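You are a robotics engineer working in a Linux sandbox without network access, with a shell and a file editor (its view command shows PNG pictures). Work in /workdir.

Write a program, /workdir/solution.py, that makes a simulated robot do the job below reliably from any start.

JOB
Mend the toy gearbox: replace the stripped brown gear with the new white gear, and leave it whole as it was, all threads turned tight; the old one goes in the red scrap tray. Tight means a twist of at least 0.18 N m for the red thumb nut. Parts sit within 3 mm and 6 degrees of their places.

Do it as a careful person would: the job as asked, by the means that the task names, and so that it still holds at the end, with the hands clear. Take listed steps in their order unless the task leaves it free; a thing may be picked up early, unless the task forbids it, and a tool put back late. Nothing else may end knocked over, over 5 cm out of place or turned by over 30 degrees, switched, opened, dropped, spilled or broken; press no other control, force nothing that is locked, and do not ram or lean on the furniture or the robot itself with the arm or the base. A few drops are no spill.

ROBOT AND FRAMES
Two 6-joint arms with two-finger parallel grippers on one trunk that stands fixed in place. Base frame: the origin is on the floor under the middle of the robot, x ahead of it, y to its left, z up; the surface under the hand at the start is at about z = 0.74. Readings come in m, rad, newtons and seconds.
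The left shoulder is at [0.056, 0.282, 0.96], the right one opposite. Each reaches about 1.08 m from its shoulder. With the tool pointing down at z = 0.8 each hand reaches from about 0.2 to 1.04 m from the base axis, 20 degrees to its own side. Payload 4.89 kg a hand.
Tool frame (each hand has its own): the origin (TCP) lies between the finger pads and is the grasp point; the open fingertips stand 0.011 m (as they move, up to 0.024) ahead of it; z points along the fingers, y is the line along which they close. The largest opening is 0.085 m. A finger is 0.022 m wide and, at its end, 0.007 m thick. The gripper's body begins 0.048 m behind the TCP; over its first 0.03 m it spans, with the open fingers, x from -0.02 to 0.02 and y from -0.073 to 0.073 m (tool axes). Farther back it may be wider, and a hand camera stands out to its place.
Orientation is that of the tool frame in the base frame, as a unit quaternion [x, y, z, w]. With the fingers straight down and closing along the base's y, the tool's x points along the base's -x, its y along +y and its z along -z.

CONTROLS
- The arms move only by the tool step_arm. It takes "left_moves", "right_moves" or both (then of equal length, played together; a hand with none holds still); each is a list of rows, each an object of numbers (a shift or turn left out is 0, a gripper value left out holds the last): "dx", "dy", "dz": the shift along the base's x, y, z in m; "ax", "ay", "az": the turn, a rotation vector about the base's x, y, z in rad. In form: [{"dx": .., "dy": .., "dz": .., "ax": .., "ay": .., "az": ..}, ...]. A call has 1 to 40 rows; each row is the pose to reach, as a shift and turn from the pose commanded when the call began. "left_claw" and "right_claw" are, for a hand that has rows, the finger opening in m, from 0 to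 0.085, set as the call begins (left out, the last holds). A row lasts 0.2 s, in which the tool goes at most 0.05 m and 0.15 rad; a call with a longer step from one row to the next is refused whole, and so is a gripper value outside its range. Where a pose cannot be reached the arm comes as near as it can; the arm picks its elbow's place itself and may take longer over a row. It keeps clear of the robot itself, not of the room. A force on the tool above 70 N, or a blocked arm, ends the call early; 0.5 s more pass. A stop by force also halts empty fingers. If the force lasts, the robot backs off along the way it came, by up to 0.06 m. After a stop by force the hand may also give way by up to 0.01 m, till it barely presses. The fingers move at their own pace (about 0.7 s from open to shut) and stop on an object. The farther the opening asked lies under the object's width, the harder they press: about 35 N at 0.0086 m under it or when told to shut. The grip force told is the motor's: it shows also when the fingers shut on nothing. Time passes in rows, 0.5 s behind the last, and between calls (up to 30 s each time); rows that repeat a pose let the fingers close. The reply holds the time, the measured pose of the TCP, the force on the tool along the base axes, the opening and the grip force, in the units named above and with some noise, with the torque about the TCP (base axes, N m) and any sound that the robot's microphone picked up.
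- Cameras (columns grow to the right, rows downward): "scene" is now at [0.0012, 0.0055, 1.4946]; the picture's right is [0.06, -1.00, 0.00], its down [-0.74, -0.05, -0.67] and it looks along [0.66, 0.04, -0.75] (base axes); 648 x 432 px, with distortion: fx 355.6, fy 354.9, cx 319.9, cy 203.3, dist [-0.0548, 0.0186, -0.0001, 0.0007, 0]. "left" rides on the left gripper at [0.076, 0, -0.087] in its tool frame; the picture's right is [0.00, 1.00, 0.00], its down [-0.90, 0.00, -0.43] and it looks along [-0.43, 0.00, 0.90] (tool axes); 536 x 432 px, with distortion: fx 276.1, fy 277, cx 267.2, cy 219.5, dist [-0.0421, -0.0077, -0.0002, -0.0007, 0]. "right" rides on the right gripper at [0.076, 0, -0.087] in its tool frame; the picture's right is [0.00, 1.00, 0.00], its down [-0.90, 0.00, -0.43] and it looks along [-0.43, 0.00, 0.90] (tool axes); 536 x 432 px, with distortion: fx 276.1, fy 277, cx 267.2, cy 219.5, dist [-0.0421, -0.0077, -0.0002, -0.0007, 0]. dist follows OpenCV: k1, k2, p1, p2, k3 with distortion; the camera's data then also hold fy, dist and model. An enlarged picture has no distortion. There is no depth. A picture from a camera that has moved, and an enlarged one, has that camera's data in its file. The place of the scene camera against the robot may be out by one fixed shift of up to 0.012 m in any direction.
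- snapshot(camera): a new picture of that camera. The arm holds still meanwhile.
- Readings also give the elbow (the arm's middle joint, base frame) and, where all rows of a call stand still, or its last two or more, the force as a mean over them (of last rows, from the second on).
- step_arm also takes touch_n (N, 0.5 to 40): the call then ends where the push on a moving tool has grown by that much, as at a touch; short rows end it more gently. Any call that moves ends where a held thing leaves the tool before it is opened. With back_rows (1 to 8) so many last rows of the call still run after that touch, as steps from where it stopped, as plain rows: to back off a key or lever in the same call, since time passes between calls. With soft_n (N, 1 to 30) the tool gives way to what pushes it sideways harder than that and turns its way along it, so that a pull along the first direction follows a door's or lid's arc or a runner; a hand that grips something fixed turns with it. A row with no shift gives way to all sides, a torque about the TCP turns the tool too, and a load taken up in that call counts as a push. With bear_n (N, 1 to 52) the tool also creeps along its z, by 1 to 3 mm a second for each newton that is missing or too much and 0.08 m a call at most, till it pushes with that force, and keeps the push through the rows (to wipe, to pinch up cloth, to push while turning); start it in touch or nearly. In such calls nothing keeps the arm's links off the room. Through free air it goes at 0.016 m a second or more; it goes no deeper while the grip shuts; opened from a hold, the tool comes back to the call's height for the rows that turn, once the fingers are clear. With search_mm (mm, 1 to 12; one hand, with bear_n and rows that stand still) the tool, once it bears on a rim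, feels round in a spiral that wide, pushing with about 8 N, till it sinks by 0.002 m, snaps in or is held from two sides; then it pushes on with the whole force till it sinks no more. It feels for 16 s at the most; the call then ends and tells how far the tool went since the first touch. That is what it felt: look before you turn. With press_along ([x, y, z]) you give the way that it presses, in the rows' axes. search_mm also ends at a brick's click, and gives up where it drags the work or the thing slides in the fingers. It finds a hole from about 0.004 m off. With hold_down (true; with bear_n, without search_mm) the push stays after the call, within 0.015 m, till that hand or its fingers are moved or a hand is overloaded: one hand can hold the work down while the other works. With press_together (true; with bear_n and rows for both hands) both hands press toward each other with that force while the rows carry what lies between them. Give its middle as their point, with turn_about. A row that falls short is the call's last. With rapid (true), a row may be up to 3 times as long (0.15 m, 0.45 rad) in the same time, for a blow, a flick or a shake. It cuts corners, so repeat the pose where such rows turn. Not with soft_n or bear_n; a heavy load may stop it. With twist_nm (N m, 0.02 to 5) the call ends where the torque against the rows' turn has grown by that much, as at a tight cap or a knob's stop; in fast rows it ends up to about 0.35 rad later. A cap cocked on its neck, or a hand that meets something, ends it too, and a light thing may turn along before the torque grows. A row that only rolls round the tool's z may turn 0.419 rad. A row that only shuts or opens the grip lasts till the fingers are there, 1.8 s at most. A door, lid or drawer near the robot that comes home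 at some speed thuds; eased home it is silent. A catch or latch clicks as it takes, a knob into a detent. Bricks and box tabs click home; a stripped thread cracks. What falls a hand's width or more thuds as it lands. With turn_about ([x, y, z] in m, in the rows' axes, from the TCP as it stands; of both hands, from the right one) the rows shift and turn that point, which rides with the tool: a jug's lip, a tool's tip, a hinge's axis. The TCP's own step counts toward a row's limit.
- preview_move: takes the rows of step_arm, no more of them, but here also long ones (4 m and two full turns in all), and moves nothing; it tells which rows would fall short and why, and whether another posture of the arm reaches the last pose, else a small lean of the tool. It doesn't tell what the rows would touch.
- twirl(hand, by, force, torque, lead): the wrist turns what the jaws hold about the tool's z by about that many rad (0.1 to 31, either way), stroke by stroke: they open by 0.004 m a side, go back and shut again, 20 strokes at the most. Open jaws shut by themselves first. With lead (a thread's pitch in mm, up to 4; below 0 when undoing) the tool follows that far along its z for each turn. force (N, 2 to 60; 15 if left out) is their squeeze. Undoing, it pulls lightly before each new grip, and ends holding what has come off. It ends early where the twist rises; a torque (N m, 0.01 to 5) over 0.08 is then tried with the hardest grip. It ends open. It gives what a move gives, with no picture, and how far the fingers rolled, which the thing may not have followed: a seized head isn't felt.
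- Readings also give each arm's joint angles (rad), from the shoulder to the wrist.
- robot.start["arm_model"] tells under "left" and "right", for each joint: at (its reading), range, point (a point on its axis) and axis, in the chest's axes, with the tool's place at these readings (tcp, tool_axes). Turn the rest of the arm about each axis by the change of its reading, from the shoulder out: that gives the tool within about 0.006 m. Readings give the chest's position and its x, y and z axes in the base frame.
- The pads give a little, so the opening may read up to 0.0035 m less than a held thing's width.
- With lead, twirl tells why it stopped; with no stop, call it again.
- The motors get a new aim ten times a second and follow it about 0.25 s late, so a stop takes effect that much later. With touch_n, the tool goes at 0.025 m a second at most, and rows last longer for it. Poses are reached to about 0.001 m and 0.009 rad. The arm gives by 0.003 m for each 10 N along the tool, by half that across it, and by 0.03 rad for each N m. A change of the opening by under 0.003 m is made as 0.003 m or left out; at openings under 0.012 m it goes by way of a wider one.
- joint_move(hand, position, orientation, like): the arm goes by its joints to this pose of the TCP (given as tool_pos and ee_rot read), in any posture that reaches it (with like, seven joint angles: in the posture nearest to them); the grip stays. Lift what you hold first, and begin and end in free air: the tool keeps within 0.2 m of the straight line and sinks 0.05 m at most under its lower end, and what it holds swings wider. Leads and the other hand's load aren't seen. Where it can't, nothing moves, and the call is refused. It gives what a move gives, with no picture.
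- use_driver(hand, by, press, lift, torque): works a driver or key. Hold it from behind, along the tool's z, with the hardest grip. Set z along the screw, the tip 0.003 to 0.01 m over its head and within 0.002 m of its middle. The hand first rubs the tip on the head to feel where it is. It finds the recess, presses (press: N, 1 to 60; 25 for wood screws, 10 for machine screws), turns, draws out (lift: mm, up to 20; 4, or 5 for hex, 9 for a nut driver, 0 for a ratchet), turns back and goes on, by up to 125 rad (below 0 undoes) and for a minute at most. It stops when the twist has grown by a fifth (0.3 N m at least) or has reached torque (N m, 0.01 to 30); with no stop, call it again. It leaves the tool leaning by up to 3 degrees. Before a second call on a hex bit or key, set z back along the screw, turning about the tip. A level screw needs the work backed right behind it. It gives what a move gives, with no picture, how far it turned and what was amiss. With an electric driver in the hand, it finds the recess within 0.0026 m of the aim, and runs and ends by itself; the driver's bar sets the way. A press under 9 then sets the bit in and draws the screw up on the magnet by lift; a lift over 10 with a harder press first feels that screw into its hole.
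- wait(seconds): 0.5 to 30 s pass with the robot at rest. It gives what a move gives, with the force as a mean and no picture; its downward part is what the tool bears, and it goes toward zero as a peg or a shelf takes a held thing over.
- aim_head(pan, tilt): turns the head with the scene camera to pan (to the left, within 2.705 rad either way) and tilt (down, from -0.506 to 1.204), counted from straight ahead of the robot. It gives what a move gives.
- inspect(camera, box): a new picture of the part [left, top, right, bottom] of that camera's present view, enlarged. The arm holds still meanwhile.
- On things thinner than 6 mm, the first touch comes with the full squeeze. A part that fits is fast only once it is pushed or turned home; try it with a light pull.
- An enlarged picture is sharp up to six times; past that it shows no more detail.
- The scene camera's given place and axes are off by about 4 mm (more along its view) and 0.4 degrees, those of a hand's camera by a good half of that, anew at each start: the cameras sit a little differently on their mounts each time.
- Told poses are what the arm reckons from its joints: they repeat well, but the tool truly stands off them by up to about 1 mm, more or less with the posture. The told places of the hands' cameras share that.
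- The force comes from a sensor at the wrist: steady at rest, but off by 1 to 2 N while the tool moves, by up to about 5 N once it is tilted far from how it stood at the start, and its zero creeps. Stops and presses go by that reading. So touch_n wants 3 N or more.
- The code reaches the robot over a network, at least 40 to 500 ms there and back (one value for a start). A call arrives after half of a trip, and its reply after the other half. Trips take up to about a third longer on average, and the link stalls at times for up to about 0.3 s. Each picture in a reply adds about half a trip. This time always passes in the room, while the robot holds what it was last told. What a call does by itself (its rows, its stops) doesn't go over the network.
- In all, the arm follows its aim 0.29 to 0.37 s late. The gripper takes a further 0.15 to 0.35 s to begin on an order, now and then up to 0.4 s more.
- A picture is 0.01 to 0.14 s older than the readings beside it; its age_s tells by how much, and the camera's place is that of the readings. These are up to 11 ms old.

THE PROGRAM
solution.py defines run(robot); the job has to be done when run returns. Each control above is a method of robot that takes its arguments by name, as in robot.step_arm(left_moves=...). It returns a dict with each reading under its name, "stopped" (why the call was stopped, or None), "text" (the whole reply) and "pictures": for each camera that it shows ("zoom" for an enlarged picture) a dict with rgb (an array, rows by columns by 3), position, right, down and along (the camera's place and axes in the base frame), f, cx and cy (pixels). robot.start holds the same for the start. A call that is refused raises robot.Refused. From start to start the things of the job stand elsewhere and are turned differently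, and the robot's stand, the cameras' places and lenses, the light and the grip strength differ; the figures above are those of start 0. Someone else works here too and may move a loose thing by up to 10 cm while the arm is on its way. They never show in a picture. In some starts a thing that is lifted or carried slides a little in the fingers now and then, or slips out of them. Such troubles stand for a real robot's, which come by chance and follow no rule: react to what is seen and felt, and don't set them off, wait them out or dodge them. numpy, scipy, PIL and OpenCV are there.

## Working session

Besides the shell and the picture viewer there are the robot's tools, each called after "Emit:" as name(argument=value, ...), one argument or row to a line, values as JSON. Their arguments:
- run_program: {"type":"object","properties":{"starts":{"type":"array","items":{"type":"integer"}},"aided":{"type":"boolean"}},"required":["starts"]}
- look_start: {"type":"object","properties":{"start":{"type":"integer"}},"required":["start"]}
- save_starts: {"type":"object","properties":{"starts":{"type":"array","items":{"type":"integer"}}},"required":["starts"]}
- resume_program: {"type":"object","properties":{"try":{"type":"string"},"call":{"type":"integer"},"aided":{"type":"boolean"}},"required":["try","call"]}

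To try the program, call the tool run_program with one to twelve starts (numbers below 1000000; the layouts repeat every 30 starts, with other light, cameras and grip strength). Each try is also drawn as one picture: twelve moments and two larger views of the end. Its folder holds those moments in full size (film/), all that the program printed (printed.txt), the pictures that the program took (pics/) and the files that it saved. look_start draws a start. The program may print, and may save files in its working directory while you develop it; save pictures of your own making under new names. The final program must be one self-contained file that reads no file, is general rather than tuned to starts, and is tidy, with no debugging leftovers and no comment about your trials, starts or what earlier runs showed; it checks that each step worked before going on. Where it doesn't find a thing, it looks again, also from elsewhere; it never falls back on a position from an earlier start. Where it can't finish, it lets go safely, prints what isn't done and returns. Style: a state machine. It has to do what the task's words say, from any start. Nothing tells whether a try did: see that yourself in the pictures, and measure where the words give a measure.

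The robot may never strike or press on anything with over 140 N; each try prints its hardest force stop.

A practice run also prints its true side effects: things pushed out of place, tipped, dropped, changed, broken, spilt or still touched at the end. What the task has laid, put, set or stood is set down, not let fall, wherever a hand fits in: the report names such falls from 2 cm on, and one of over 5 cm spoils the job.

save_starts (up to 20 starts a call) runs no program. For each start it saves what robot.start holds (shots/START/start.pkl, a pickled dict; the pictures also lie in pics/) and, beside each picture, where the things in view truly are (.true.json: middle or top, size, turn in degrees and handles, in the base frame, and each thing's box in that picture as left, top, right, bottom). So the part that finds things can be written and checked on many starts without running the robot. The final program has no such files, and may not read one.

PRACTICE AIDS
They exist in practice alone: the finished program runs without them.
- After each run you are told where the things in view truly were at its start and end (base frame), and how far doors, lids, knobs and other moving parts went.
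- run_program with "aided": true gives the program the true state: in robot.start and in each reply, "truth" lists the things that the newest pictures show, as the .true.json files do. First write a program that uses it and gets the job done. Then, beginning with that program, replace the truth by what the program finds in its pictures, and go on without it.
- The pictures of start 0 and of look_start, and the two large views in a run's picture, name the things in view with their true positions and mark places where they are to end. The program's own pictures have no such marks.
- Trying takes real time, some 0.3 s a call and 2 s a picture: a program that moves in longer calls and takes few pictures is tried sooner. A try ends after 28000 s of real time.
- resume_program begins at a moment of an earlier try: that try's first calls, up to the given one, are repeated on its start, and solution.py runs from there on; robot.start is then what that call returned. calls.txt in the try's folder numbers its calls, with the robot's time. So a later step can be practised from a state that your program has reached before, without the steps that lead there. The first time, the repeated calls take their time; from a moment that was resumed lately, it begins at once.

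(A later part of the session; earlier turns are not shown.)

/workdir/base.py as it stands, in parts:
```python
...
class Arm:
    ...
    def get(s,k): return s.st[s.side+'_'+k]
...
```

```bash
cd /workdir; python3 -c "
import pickle,numpy as np
from PIL import Image
ims=[]
for s in range(30):
    d=pickle.load(open(f'shots/{s}/start.pkl','rb'))
    ims.append(d['pictures']['scene']['rgb'])
    if s==0: print({k:(v if k!='rgb' else v.shape) for k,v in d['pictures']['scene'].items()}); print(d.keys())
for k in range(2):
  M=np.vstack([np.hstack([ims[k*15+r*3+c][:330] for c in range(3)]) for r in range(5)])
  Image.fromarray(M).save(f'my/scenes{k}.png')
"
```

```text
{'position': array([1.2000e-03, 5.5000e-03, 1.4946e+00]), 'right': array([ 0.0629, -0.998 ,  0.    ]), 'down': array([-0.7446, -0.047 , -0.6659]), 'along': array([ 0.6645,  0.0419, -0.7461]), 'f': 355.6, 'cx': 319.9, 'cy': 203.3, 'fy': 354.9, 'dist': array([-0.0548,  0.0186, -0.0001,  0.0007,  0.    ]), 'model': 'radial', 'age_s': 0.035, 'rgb': (432, 648, 3)}
dict_keys(['stopped', 'text', 'time', 'left_tool_pos', 'left_ee_rot', 'left_contact_force', 'left_wrist_torque', 'left_grip_width', 'left_grasp_force', 'left_joint angles', 'left_elbow', 'right_tool_pos', 'right_ee_rot', 'right_contact_force', 'right_wrist_torque', 'right_grip_width', 'right_grasp_force', 'right_joint angles', 'right_elbow', 'chest position', 'chest axes', 'head pan, tilt', 'pictures', 'arm_model'])
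```

View /workdir/my/scenes0.png

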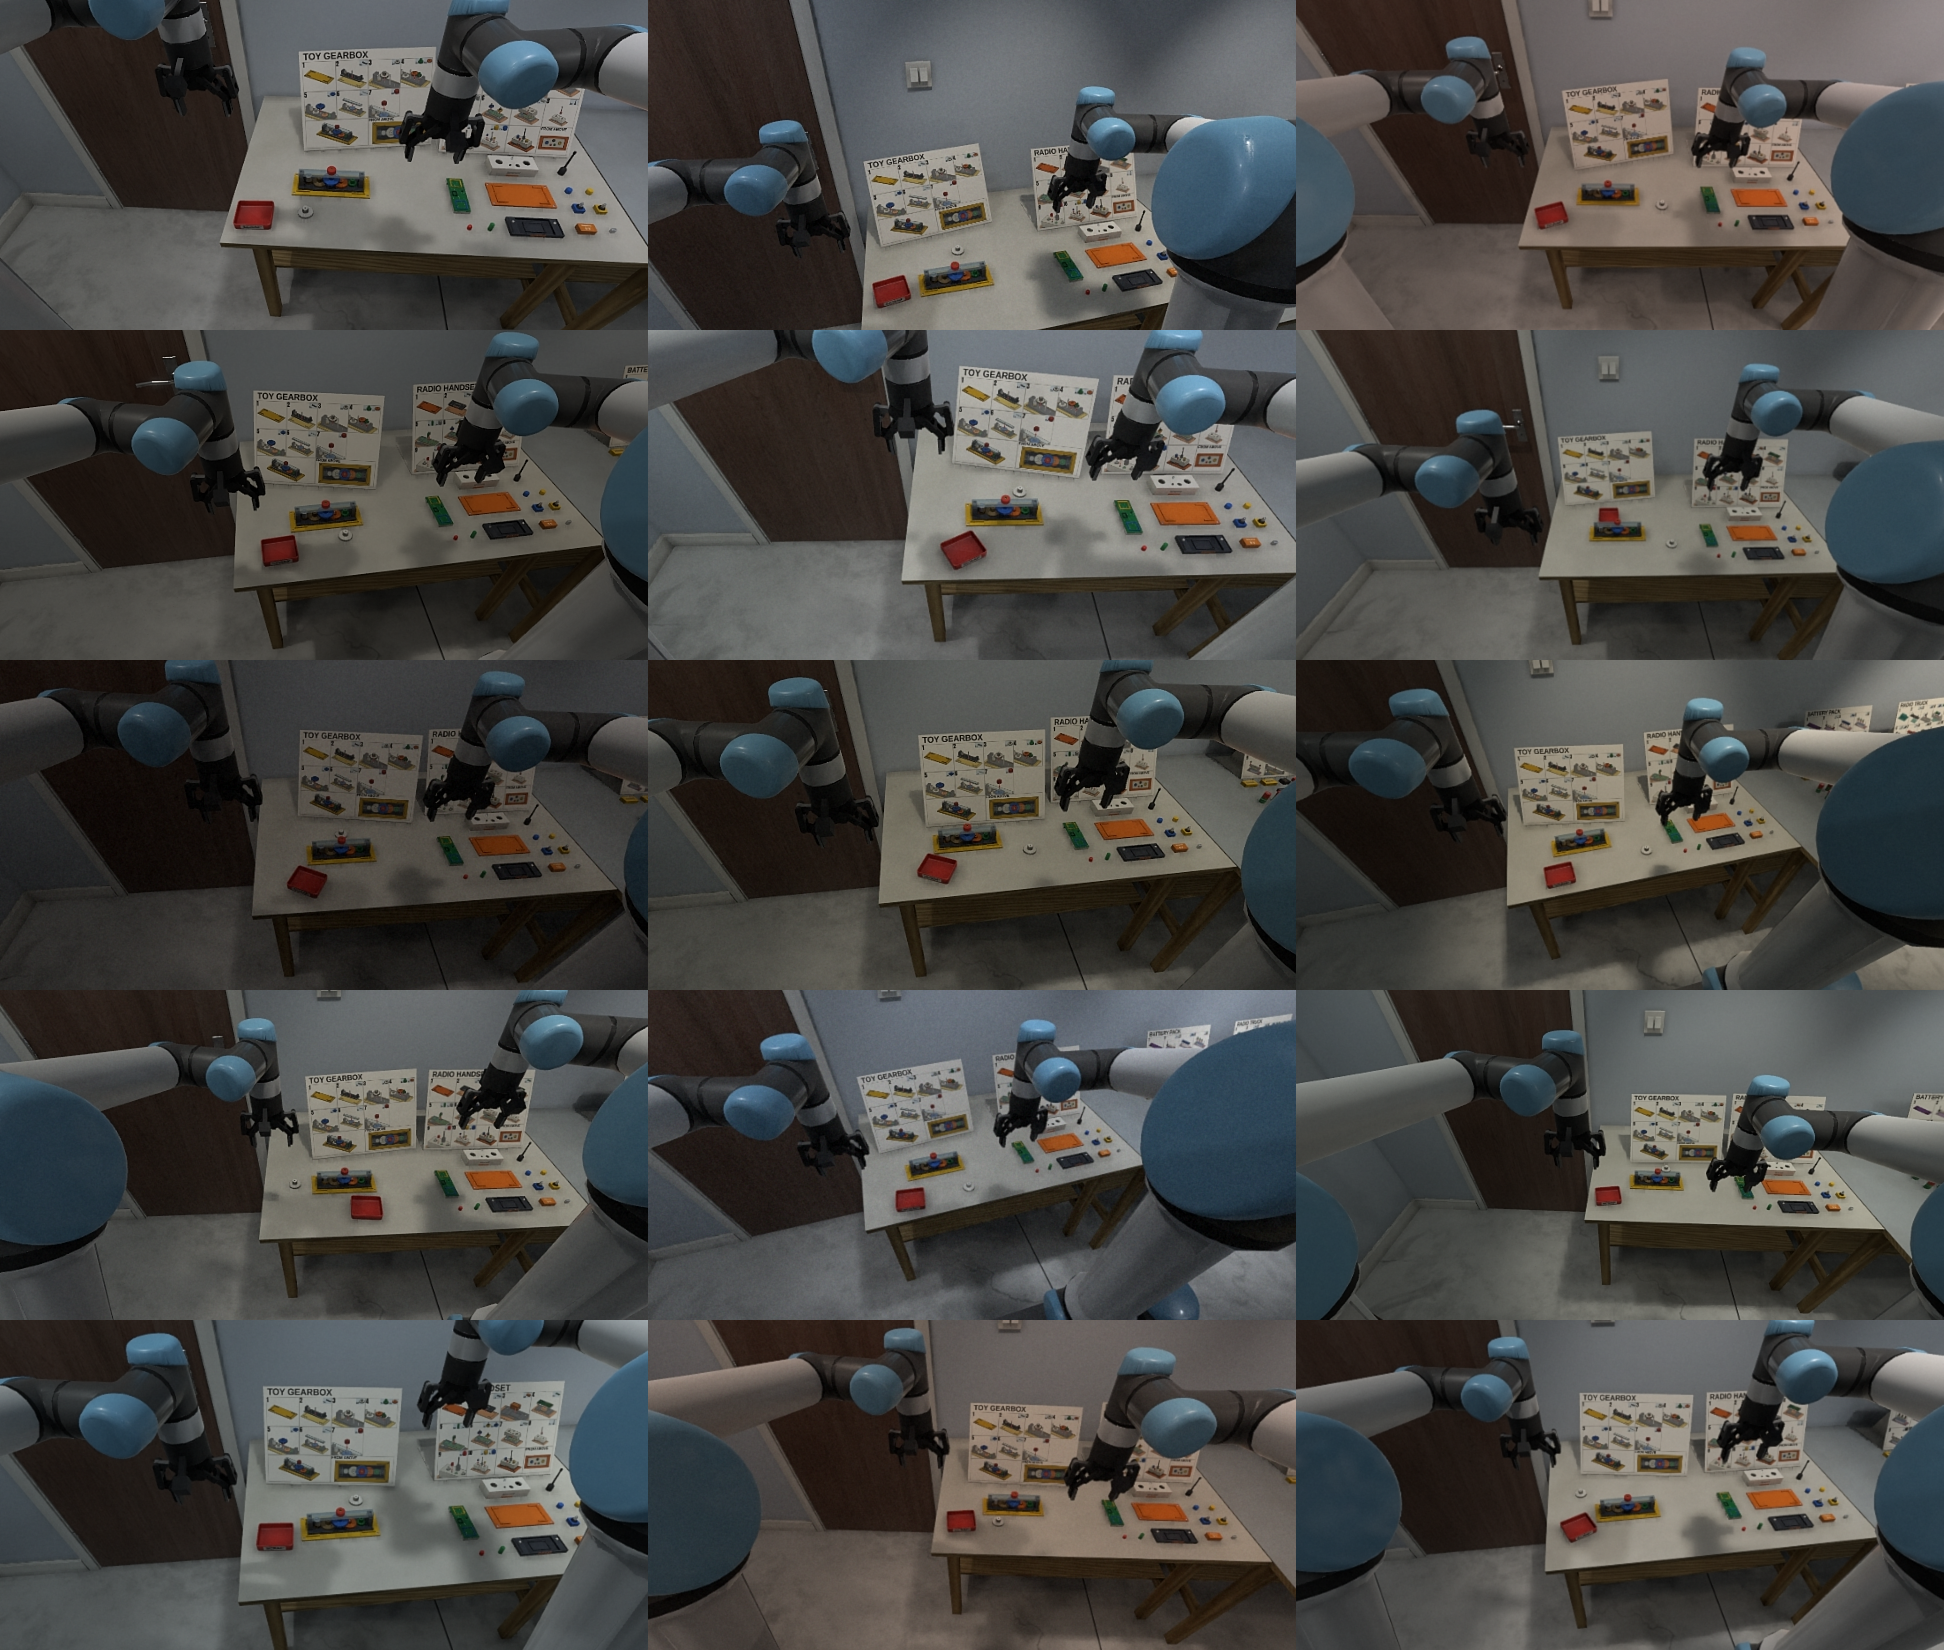

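```bash
cd /workdir; cat > ds.py <<'E'
import pickle,glob,numpy as np,cv2
from PIL import Image,ImageDraw
RUNS=sorted(glob.glob('runs/01[46]_start*/meta.pkl'),key=lambda f:int(f.split('start')[1].split('/')[0]))
def load(f): return pickle.load(open(f,'rb'))
def sheet(ims,out,cols,scale=1.0,labels=None):
    ims=[Image.fromarray(np.clip(i,0,255).astype(np.uint8)).convert('RGB') for i in ims]
    ims=[i.resize((int(i.width*scale),int(i.height*scale)),Image.LANCZOS) for i in ims]
    w=max(i.width for i in ims);h=max(i.height for i in ims)
    M=Image.new('RGB',(w*cols,h*((len(ims)+cols-1)//cols)))
    for k,i in enumerate(ims):
        if labels: ImageDraw.Draw(i).text((3,3),str(labels[k]),fill=(255,255,0))
        M.paste(i,(w*(k%cols),h*(k//cols)))
    M.save(out)
E
python3 -c "
from ds import *
m=load('runs/016_start3/meta.pkl')
print(len(m),[x['tag'] for x in m])
sheet([x['pic']['rgb'] for x in m[:36]],'my/s3a.png',6,.6,[x['tag'] for x in m[:36]])
sheet([x['pic']['rgb'] for x in m[36:]],'my/s3b.png',7,.53,[x['tag'] for x in m[36:]])
"
```

```text
79 ['first', 'cal', 'calwide', 'cal', 'calwide', 'cal', 'cal', 'cal', 'cal', 'cal', 'cal', 'calwide', 'cal', 'map', 'map', 'whitefar', 'map', 'off nut', 'lift nut', 'carried red thumb nut', 'laid red thumb nut', 'close clear bridge', 'grip clear bridge', 'lift clear bridge', 'carried clear bridge', 'laid clear bridge', 'close blue gear', 'grip blue gear', 'lift blue gear', 'carried blue gear', 'laid blue gear', 'tray', 'close stripped brown gear', 'grip stripped brown gear', 'lift stripped brown gear', 'tray2', 'carried stripped brown gear', 'laid stripped brown gear', 'post new white gear', 'post new white gearw', 'find new white gear', 'findz new white gear', 'close new white gear', 'grip new white gear', 'lift new white gear',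 'over new white gear', 'above new white gear', 'seated new white gear', 'post blue gear', 'post blue gearw', 'find blue gear', 'findz blue gear', 'close blue gear', 'grip blue gear', 'lift blue gear', 'over blue gear', 'above blue gear', 'seated blue gear', 'post clear bridge', 'post clear bridgew', 'find clear bridge', 'findz clear bridge', 'close clear bridge', 'grip clear bridge', 'lift clear bridge', 'over clear bridge', 'above clear bridge', 'seated clear bridge', 'post red thumb nut', 'post red thumb nutw', 'find red thumb nut', 'findz red thumb nut', 'close red thumb nut', 'grip red thumb nut', 'lift red thumb nut', 'over red thumb nut', 'above red thumb nut', 'seated red thumb nut', 'end']
```

View /workdir/my/s3a.png

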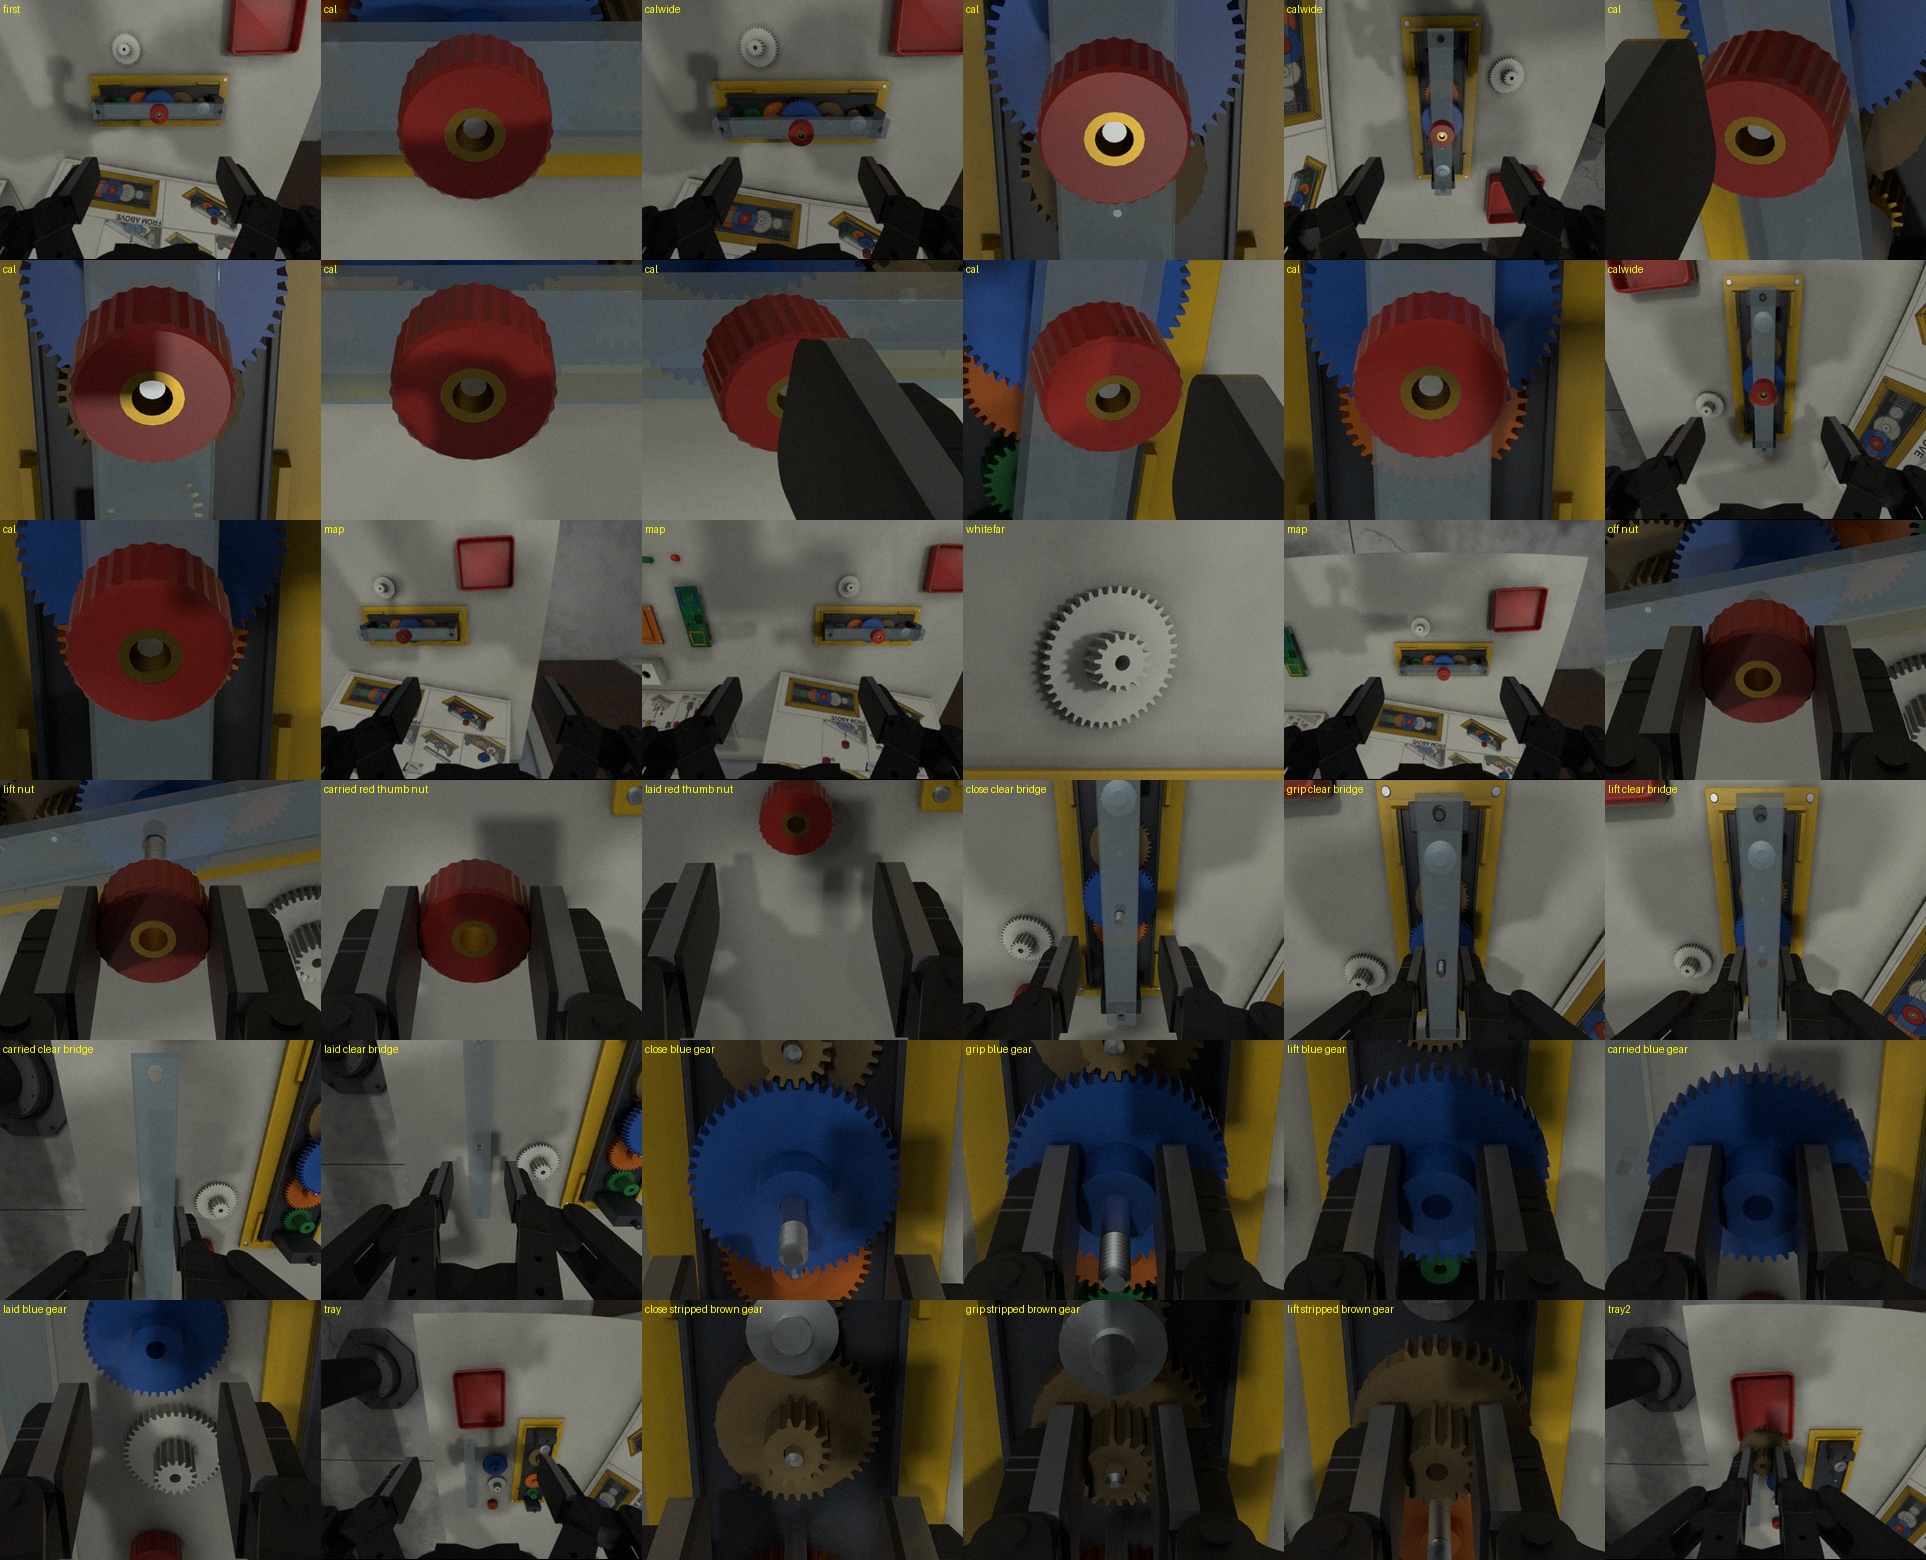

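View /workdir/my/s3b.png

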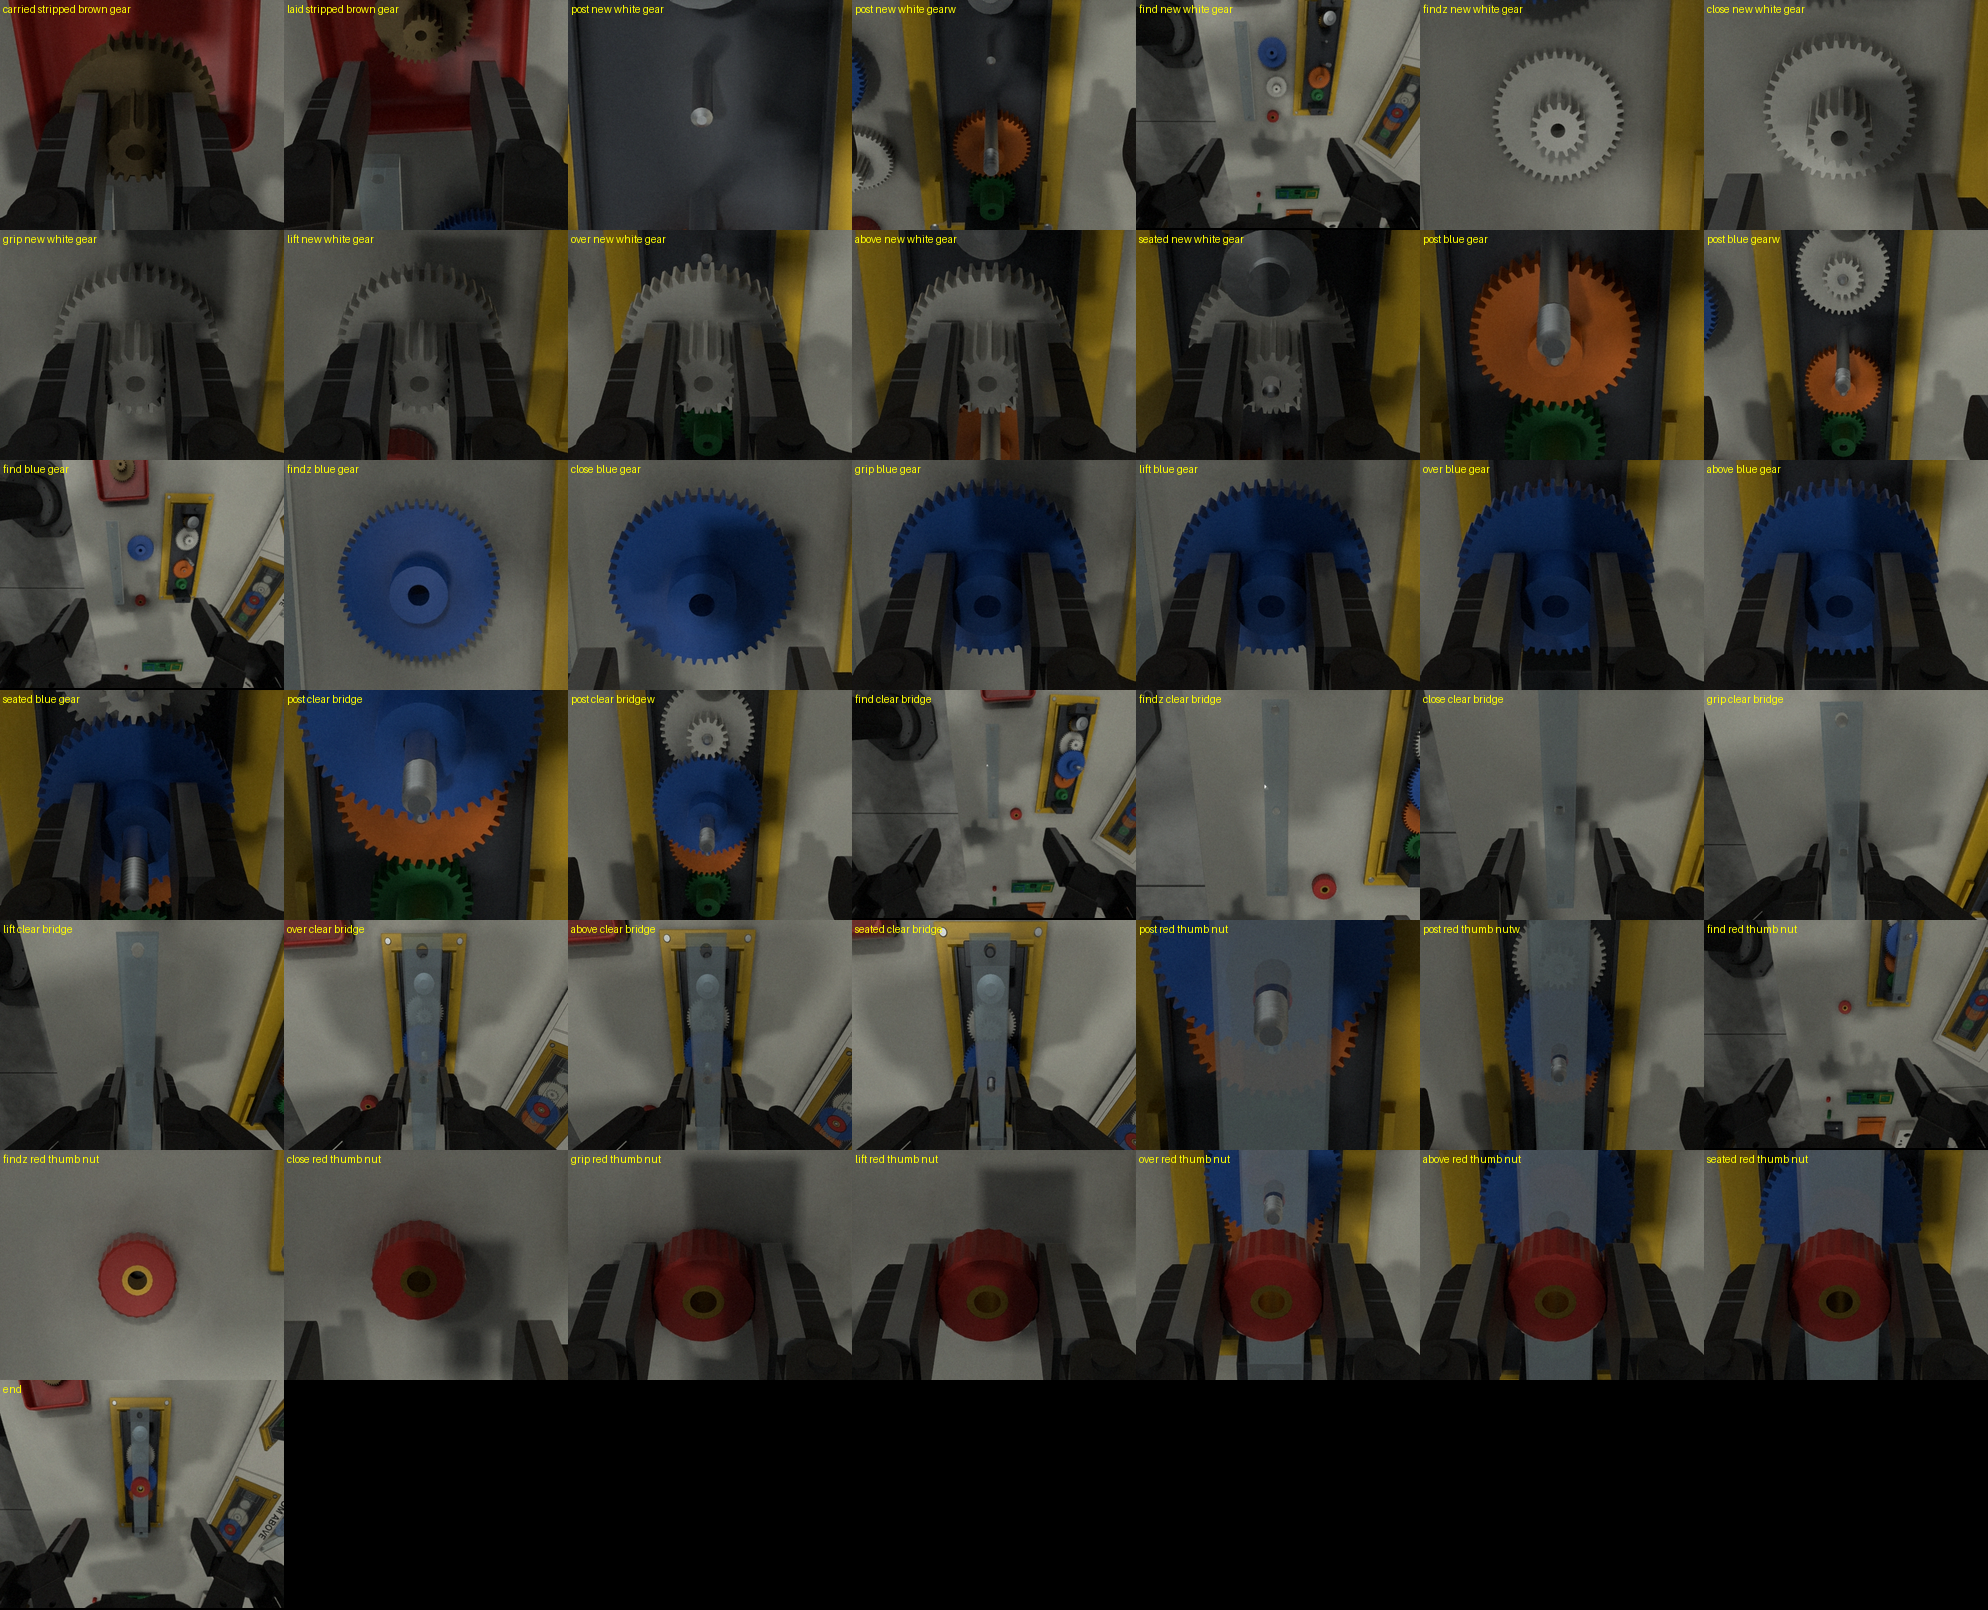

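```bash
mkdir -p /workdir/src; cd /workdir; cat > src/v0.py <<'E'
import numpy as np, cv2
from scipy import ndimage
from scipy.optimize import least_squares
from scipy.signal import fftconvolve
from scipy.spatial.transform import Rotation as Rot
PI=np.pi; MM=1e-3
DOWN=Rot.from_quat([0,1,0,0])
def rot(q): return Rot.from_rotvec([q[4],q[5],0])*Rot.from_rotvec([0,0,q[3]])*DOWN
class View:
    def __init__(s,pic,turn=Rot.identity(),error=np.zeros(6)):
        s.pic=pic;s.turn=turn;s.rgb=np.asarray(pic['rgb'],np.float32);s.correct(error)
    def correct(s,e):
        p=s.pic;s.eye=np.array(p['position'])+s.turn.apply(e[:3])
        s.axes=Rot.from_rotvec(s.turn.apply(e[3:])).apply([p['right'],p['down'],p['along']]);return s
    def pixels(s,P):
        p=s.pic;c=(np.asarray(P)-s.eye)@s.axes.T;d=np.maximum(c[...,2],1e-3)
        x,y=c[...,0]/d,c[...,1]/d
        if p.get('dist') is not None:
            k1,k2,p1,p2,k3=p['dist'];r=np.minimum(x*x+y*y,2.0);g=1+r*(k1+r*(k2+r*k3))
            x,y=x*g+2*p1*x*y+p2*(r+2*x*x),y*g+2*p2*x*y+p1*(r+2*y*y)
        return np.stack([p['cx']+p['f']*x,p['cy']+p.get('fy',p['f'])*y],-1)
    def plan(s,c,half,step):
        n=int(half/step);a=np.arange(-n,n+1)*step
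        P=np.stack(np.broadcast_arrays(c[0]+a[:,None],c[1]+a[None,:],c[2]),-1)
        uv=s.pixels(P).astype(np.float32)
        return cv2.remap(s.rgb,uv[...,0],uv[...,1],cv2.INTER_LINEAR)
E
cat > t1.py <<'E'
import sys;sys.path.insert(0,'src')
from v0 import *; from ds import *
np.set_printoptions(precision=2,suppress=True,linewidth=160)
CAL={}
for f in RUNS:
    m=load(f);obs=[]
    g=np.array(m[0]['truth']['red thumb nut']['centre']);g[2]=.81
    for x in m:
        if x['tag']!='cal':continue
        v=View(x['pic'],rot(x['q']));st=1e-4
        I=v.plan(g,.018,st);I=cv2.GaussianBlur(I,(0,0),1)
        y=(I[...,1]-I[...,2])/(I.sum(-1)+15);r=(I[...,0]-I[...,1])/(I.sum(-1)+15)
        a=np.arange(-80,81)*st;R=np.hypot(a[:,None],a)
        k1=((R>.0034)&(R<.0049))*1.;k2=((R>.0053)&(R<.008))*1.
        S=cv2.filter2D(y-r,-1,k1/k1.sum()-k2/k2.sum())+cv2.filter2D(y,-1,k1/k1.sum()-k2/k2.sum())
        i=np.unravel_index(S.argmax(),S.shape);c=g+np.r_[(np.array(i)-180)*st,0]
        for it in range(2):
            th=np.linspace(0,2*PI,72,endpoint=False);rr=np.arange(.004,.0062,5e-5)
            P=c+np.stack([np.cos(th)[:,None]*rr,np.sin(th)[:,None]*rr,0*th[:,None]*rr],-1)
            uv=v.pixels(P).astype(np.float32);J=cv2.remap(cv2.GaussianBlur(v.rgb,(0,0),1),uv[...,0],uv[...,1],cv2.INTER_LINEAR)
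            h=(2*J[...,1]-J[...,0]-J[...,2])/(J.sum(-1)+15);d=-ndimage.gaussian_filter1d(h,2,axis=1,order=1)
            w=np.maximum(d-.5*d.max(1,keepdims=True),0);e=(w*rr).sum(1)/(w.sum(1)+1e-12)
            A=np.c_[np.cos(th),np.sin(th),np.ones(72)]
            sol=least_squares(lambda p:(A@p-e)*1e4,[0,0,.005],loss='cauchy').x;c=c+[sol[0],sol[1],0]
        res=A@sol-e;inl=(abs(res)<1e-4).mean()
        if inl>.85: obs.append((v,v.pixels(c),sol[2]))
    def fun(p):
        out=[]
        for v,uv,_ in obs:
            v.correct(p[:6]);P=np.r_[p[6:8],.81];out+=list((v.pixels(P)-uv)*np.linalg.norm(P-v.eye)/v.pic['f']/1e-4)
        return np.r_[out,p[:3]/.003,p[3:6]/.004]
    s=least_squares(fun,np.r_[np.zeros(6),g[:2]],x_scale=1e-3)
    r=s.fun[:-6]*.1
    print(f.split('/')[1],m[0]['side'],len(obs),'dt',s.x[:3]*1e3,'dr',s.x[3:6]*57.3,'P-g',(s.x[6:8]-g[:2])*1e3,'rms %.3f max %.3f'%(r.std(),abs(r).max()),'r %.2f'%(np.mean([o[2] for o in obs])*1e3))
    CAL[f]=s.x
pickle.dump(CAL,open('cal.pkl','wb'))
E
python3 t1.py
```

```text
014_start1 right 8 dt [-2.25  1.75 -1.59] dr [ 0.07 -0.08  0.37] P-g [0.44 0.24] rms 0.115 max 0.259 r 4.96
016_start2 right 8 dt [1.47 1.54 0.69] dr [ 0.01 -0.07  0.01] P-g [-0.75  0.32] rms 0.074 max 0.120 r 5.02
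016_start3 right 8 dt [-1.49  1.7   1.37] dr [ 0.04 -0.07  0.12] P-g [-0.78 -0.28] rms 0.076 max 0.140 r 5.07
016_start4 right 8 dt [-5.04  0.4   4.03] dr [-0.1   0.08 -0.38] P-g [0.25 0.59] rms 0.078 max 0.138 r 5.17
014_start5 right 7 dt [1.47 1.08 1.76] dr [-0.16 -0.22  0.11] P-g [-0.06  1.14] rms 0.087 max 0.167 r 5.08
016_start6 right 8 dt [-3.05  0.01 -0.24] dr [-0.19 -0.06  0.02] P-g [ 0.54 -0.06] rms 0.083 max 0.183 r 5.01
016_start7 right 8 dt [-3.41 -3.72  6.6 ] dr [-0.11  0.1  -0.05] P-g [-0.92  0.84] rms 0.086 max 0.173 r 5.30
016_start8 right 8 dt [-0.93 -1.09  1.64] dr [ 0.03  0.06 -0.08] P-g [0.29 0.78] rms 0.107 max 0.242 r 5.09
016_start9 right 8 dt [ 4.38 -1.63 -0.38] dr [-0.01  0.04 -0.05] P-g [0.91 0.36] rms 0.103 max 0.196 r 5.01
016_start11 right 8 dt [-1.66 -2.01  4.52] dr [-0.41  0.21 -0.01] P-g [0.7  0.16] rms 0.076 max 0.182 r 5.19
016_start14 right 8 dt [ 0.39  2.49 -0.63] dr [ 0.04 -0.12  0.1 ] P-g [0.43 1.34] rms 0.070 max 0.168 r 4.96
016_start19 right 8 dt [ 2.08 -0.93 -5.19] dr [ 0.04 -0.19  0.27] P-g [-0.42 -0.21] rms 0.121 max 0.255 r 4.81
016_start25 right 8 dt [-0.14  1.53  1.55] dr [-0.1   0.3  -0.11] P-g [-0.56  0.45] rms 0.101 max 0.222 r 5.11
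016_start28 right 8 dt [ 2.34  0.32 -2.98] dr [-0.01 -0.19 -0.2 ] P-g [ 0.37 -0.74] rms 0.094 max 0.198 r 4.86
```

```bash
cd /workdir; cat > t2.py <<'E'
import sys;sys.path.insert(0,'src')
from v0 import *; from ds import *
CAL=pickle.load(open('cal.pkl','rb'))
f='runs/016_start28/meta.pkl';m=load(f);cal=CAL[f]
g=np.array(m[0]['truth']['red thumb nut']['centre']);off=np.r_[cal[6:8]-g[:2],0]
ims=[];lab=[]
def show(tag,name,z,half,k=0):
    x=[x for x in m if x['tag']==tag][k];v=View(x['pic'],rot(x['q']),cal[:6])
    c=np.array(x['truth'][name]['centre'])+off;c[2]=z;st=half/320
    I=v.plan(c,half,st);I=255*(I/np.percentile(I,99))**.7
    I=np.ascontiguousarray(np.clip(I,0,255).astype(np.uint8))
    for t in np.arange(-.1,.1,.005):
        k=int(round(320+t/st))
        if 0<=k<641: I[k,:10]=I[:10,k]=I[k,316:325]=I[316:325,k]=(255,255,0)
    ims.append(I);lab.append(f'{tag} z={z}')
show('findz new white gear','new white gear',.746,.025)
show('findz new white gear','new white gear',.762,.025)
show('close new white gear','new white gear',.746,.025)
show('findz blue gear','blue gear',.761,.03)
show('close blue gear','blue gear',.761,.03)
show('close stripped brown gear','stripped brown gear',.758,.025)
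sheet(ims,'my/g1.png',3,1,lab)
E
python3 t2.py
```

```text
(no output)
```

View /workdir/my/g1.png

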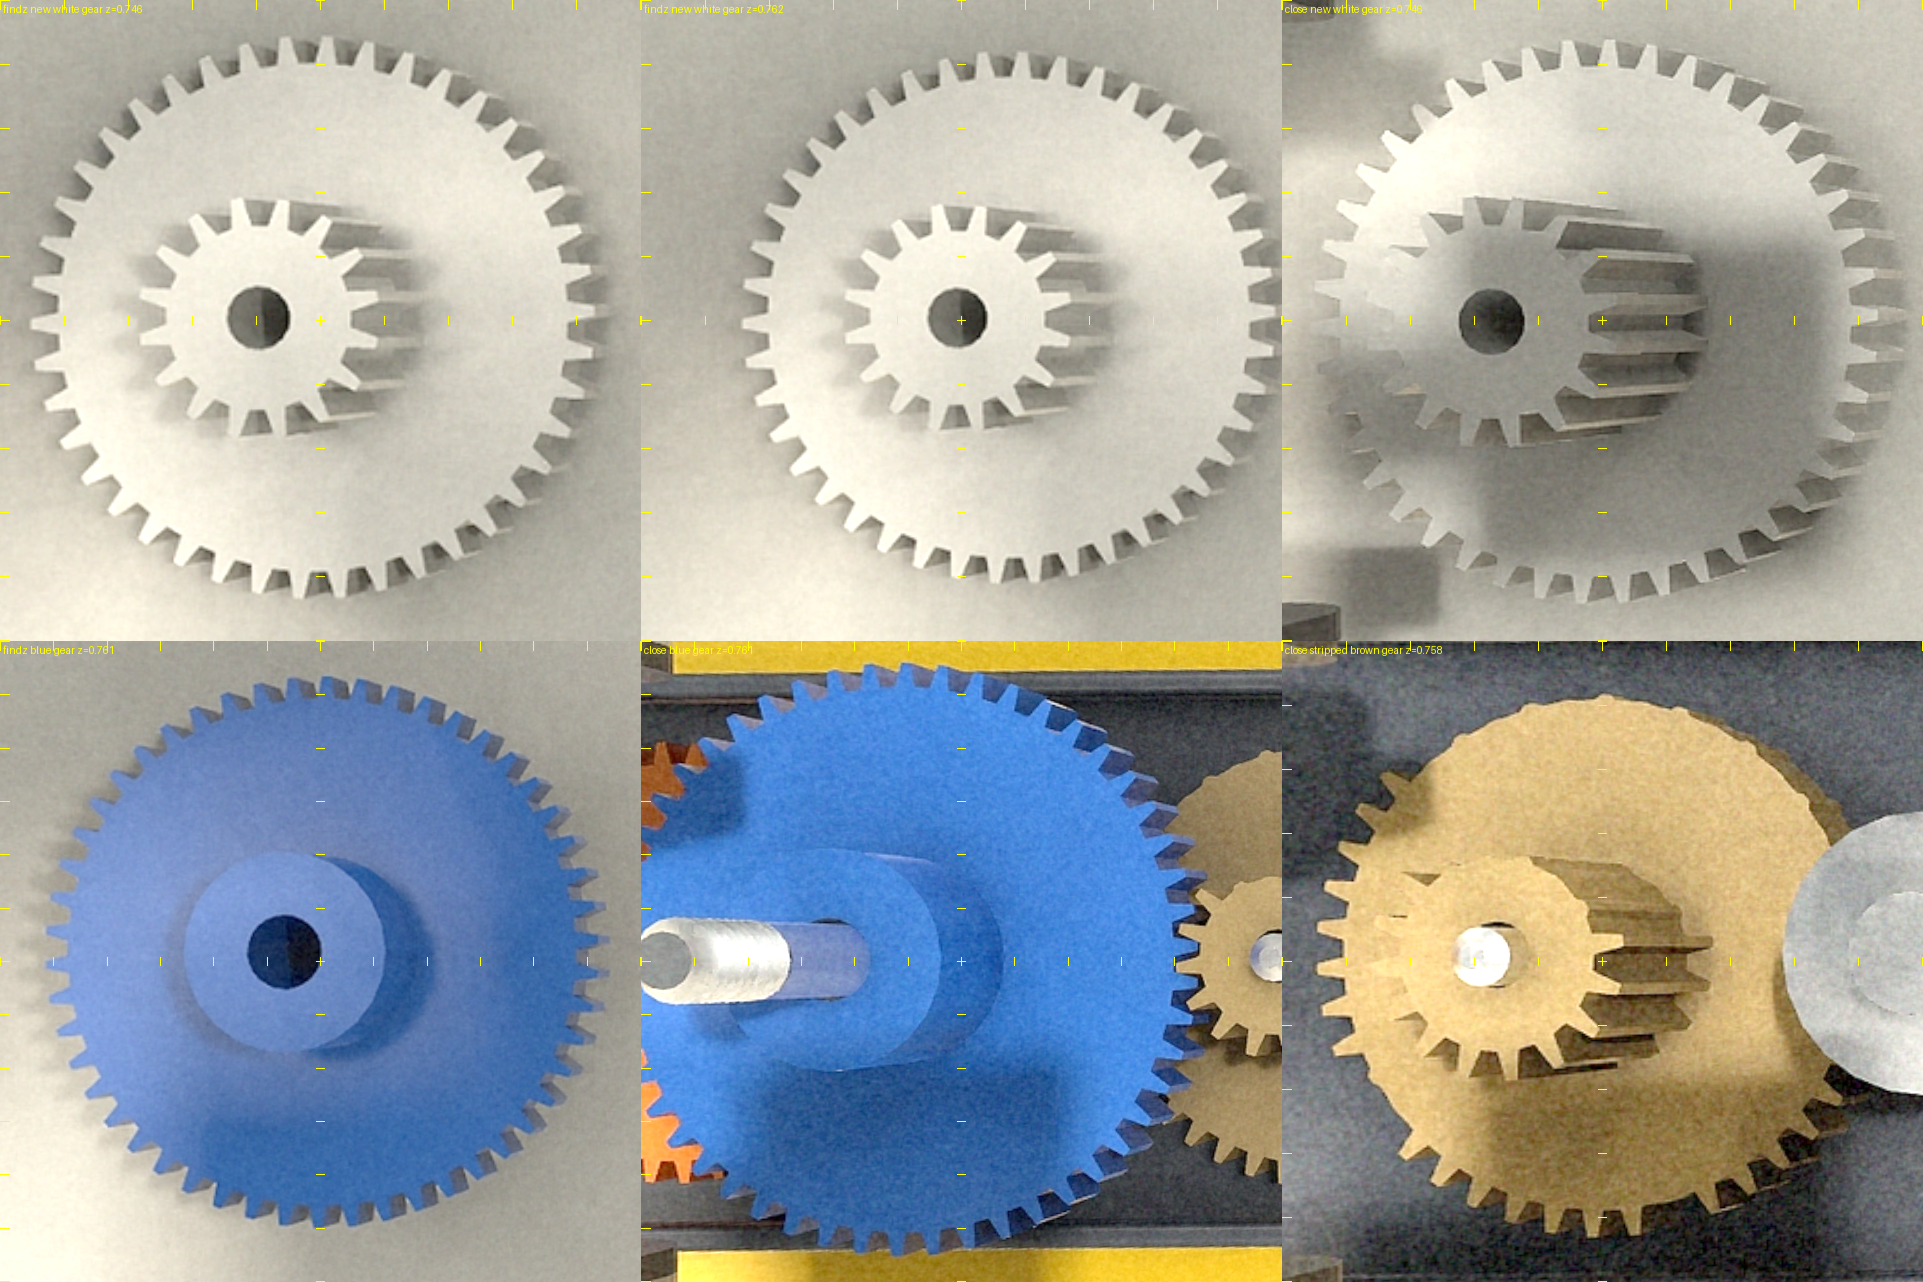

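```bash
cd /workdir; cat > t3.py <<'E'
import sys;sys.path.insert(0,'src')
from v0 import *; from ds import *
np.set_printoptions(precision=2,suppress=True,linewidth=160)
CAL=pickle.load(open('cal.pkl','rb'))
f='runs/016_start28/meta.pkl';m=load(f);cal=CAL[f]
g=np.array(m[0]['truth']['red thumb nut']['centre']);off=np.r_[cal[6:8]-g[:2],0]
ims=[];lab=[]
def show(tag,name,z,half,k=0,d=(0,0,0)):
    x=[x for x in m if x['tag']==tag][k];v=View(x['pic'],rot(x['q']),cal[:6])
    c=np.array(x['truth'][name]['centre'])+off+d;c[2]=z;st=half/320
    I=v.plan(c,half,st);I=255*(I/np.percentile(I,99))**.7
    I=np.ascontiguousarray(np.clip(I,0,255).astype(np.uint8))
    for t in np.arange(-.1,.1,.005 if half<.05 else .01):
        k=int(round(320+t/st))
        if 0<=k<641: I[k,:10]=I[:10,k]=I[k,318:323]=I[318:323,k]=(255,255,0)
    ims.append(I);lab.append(f'{tag} z={z}')
show('post new white gear','gearbox case',.775,.016,d=(0,.0335,0))
show('post blue gear','gearbox case',.807,.016)
show('post red thumb nut','gearbox case',.807,.016)
show('calwide','gearbox case',.746,.128)
show('close clear bridge','gearbox case',.796,.096)
show('close clear bridge','clear bridge',.75,.096,1)
show('over clear bridge','clear bridge',[x for x in m if x['tag']=='over clear bridge'][0]['truth']['clear bridge']['foot_top_z'][1],.096)
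show('findz clear bridge','clear bridge',.75,.096)
show('tray','red scrap tray',.764,.064)
sheet(ims,'my/g1.png',3,1,lab)
E
python3 t3.py
```

```text
(no output)
```

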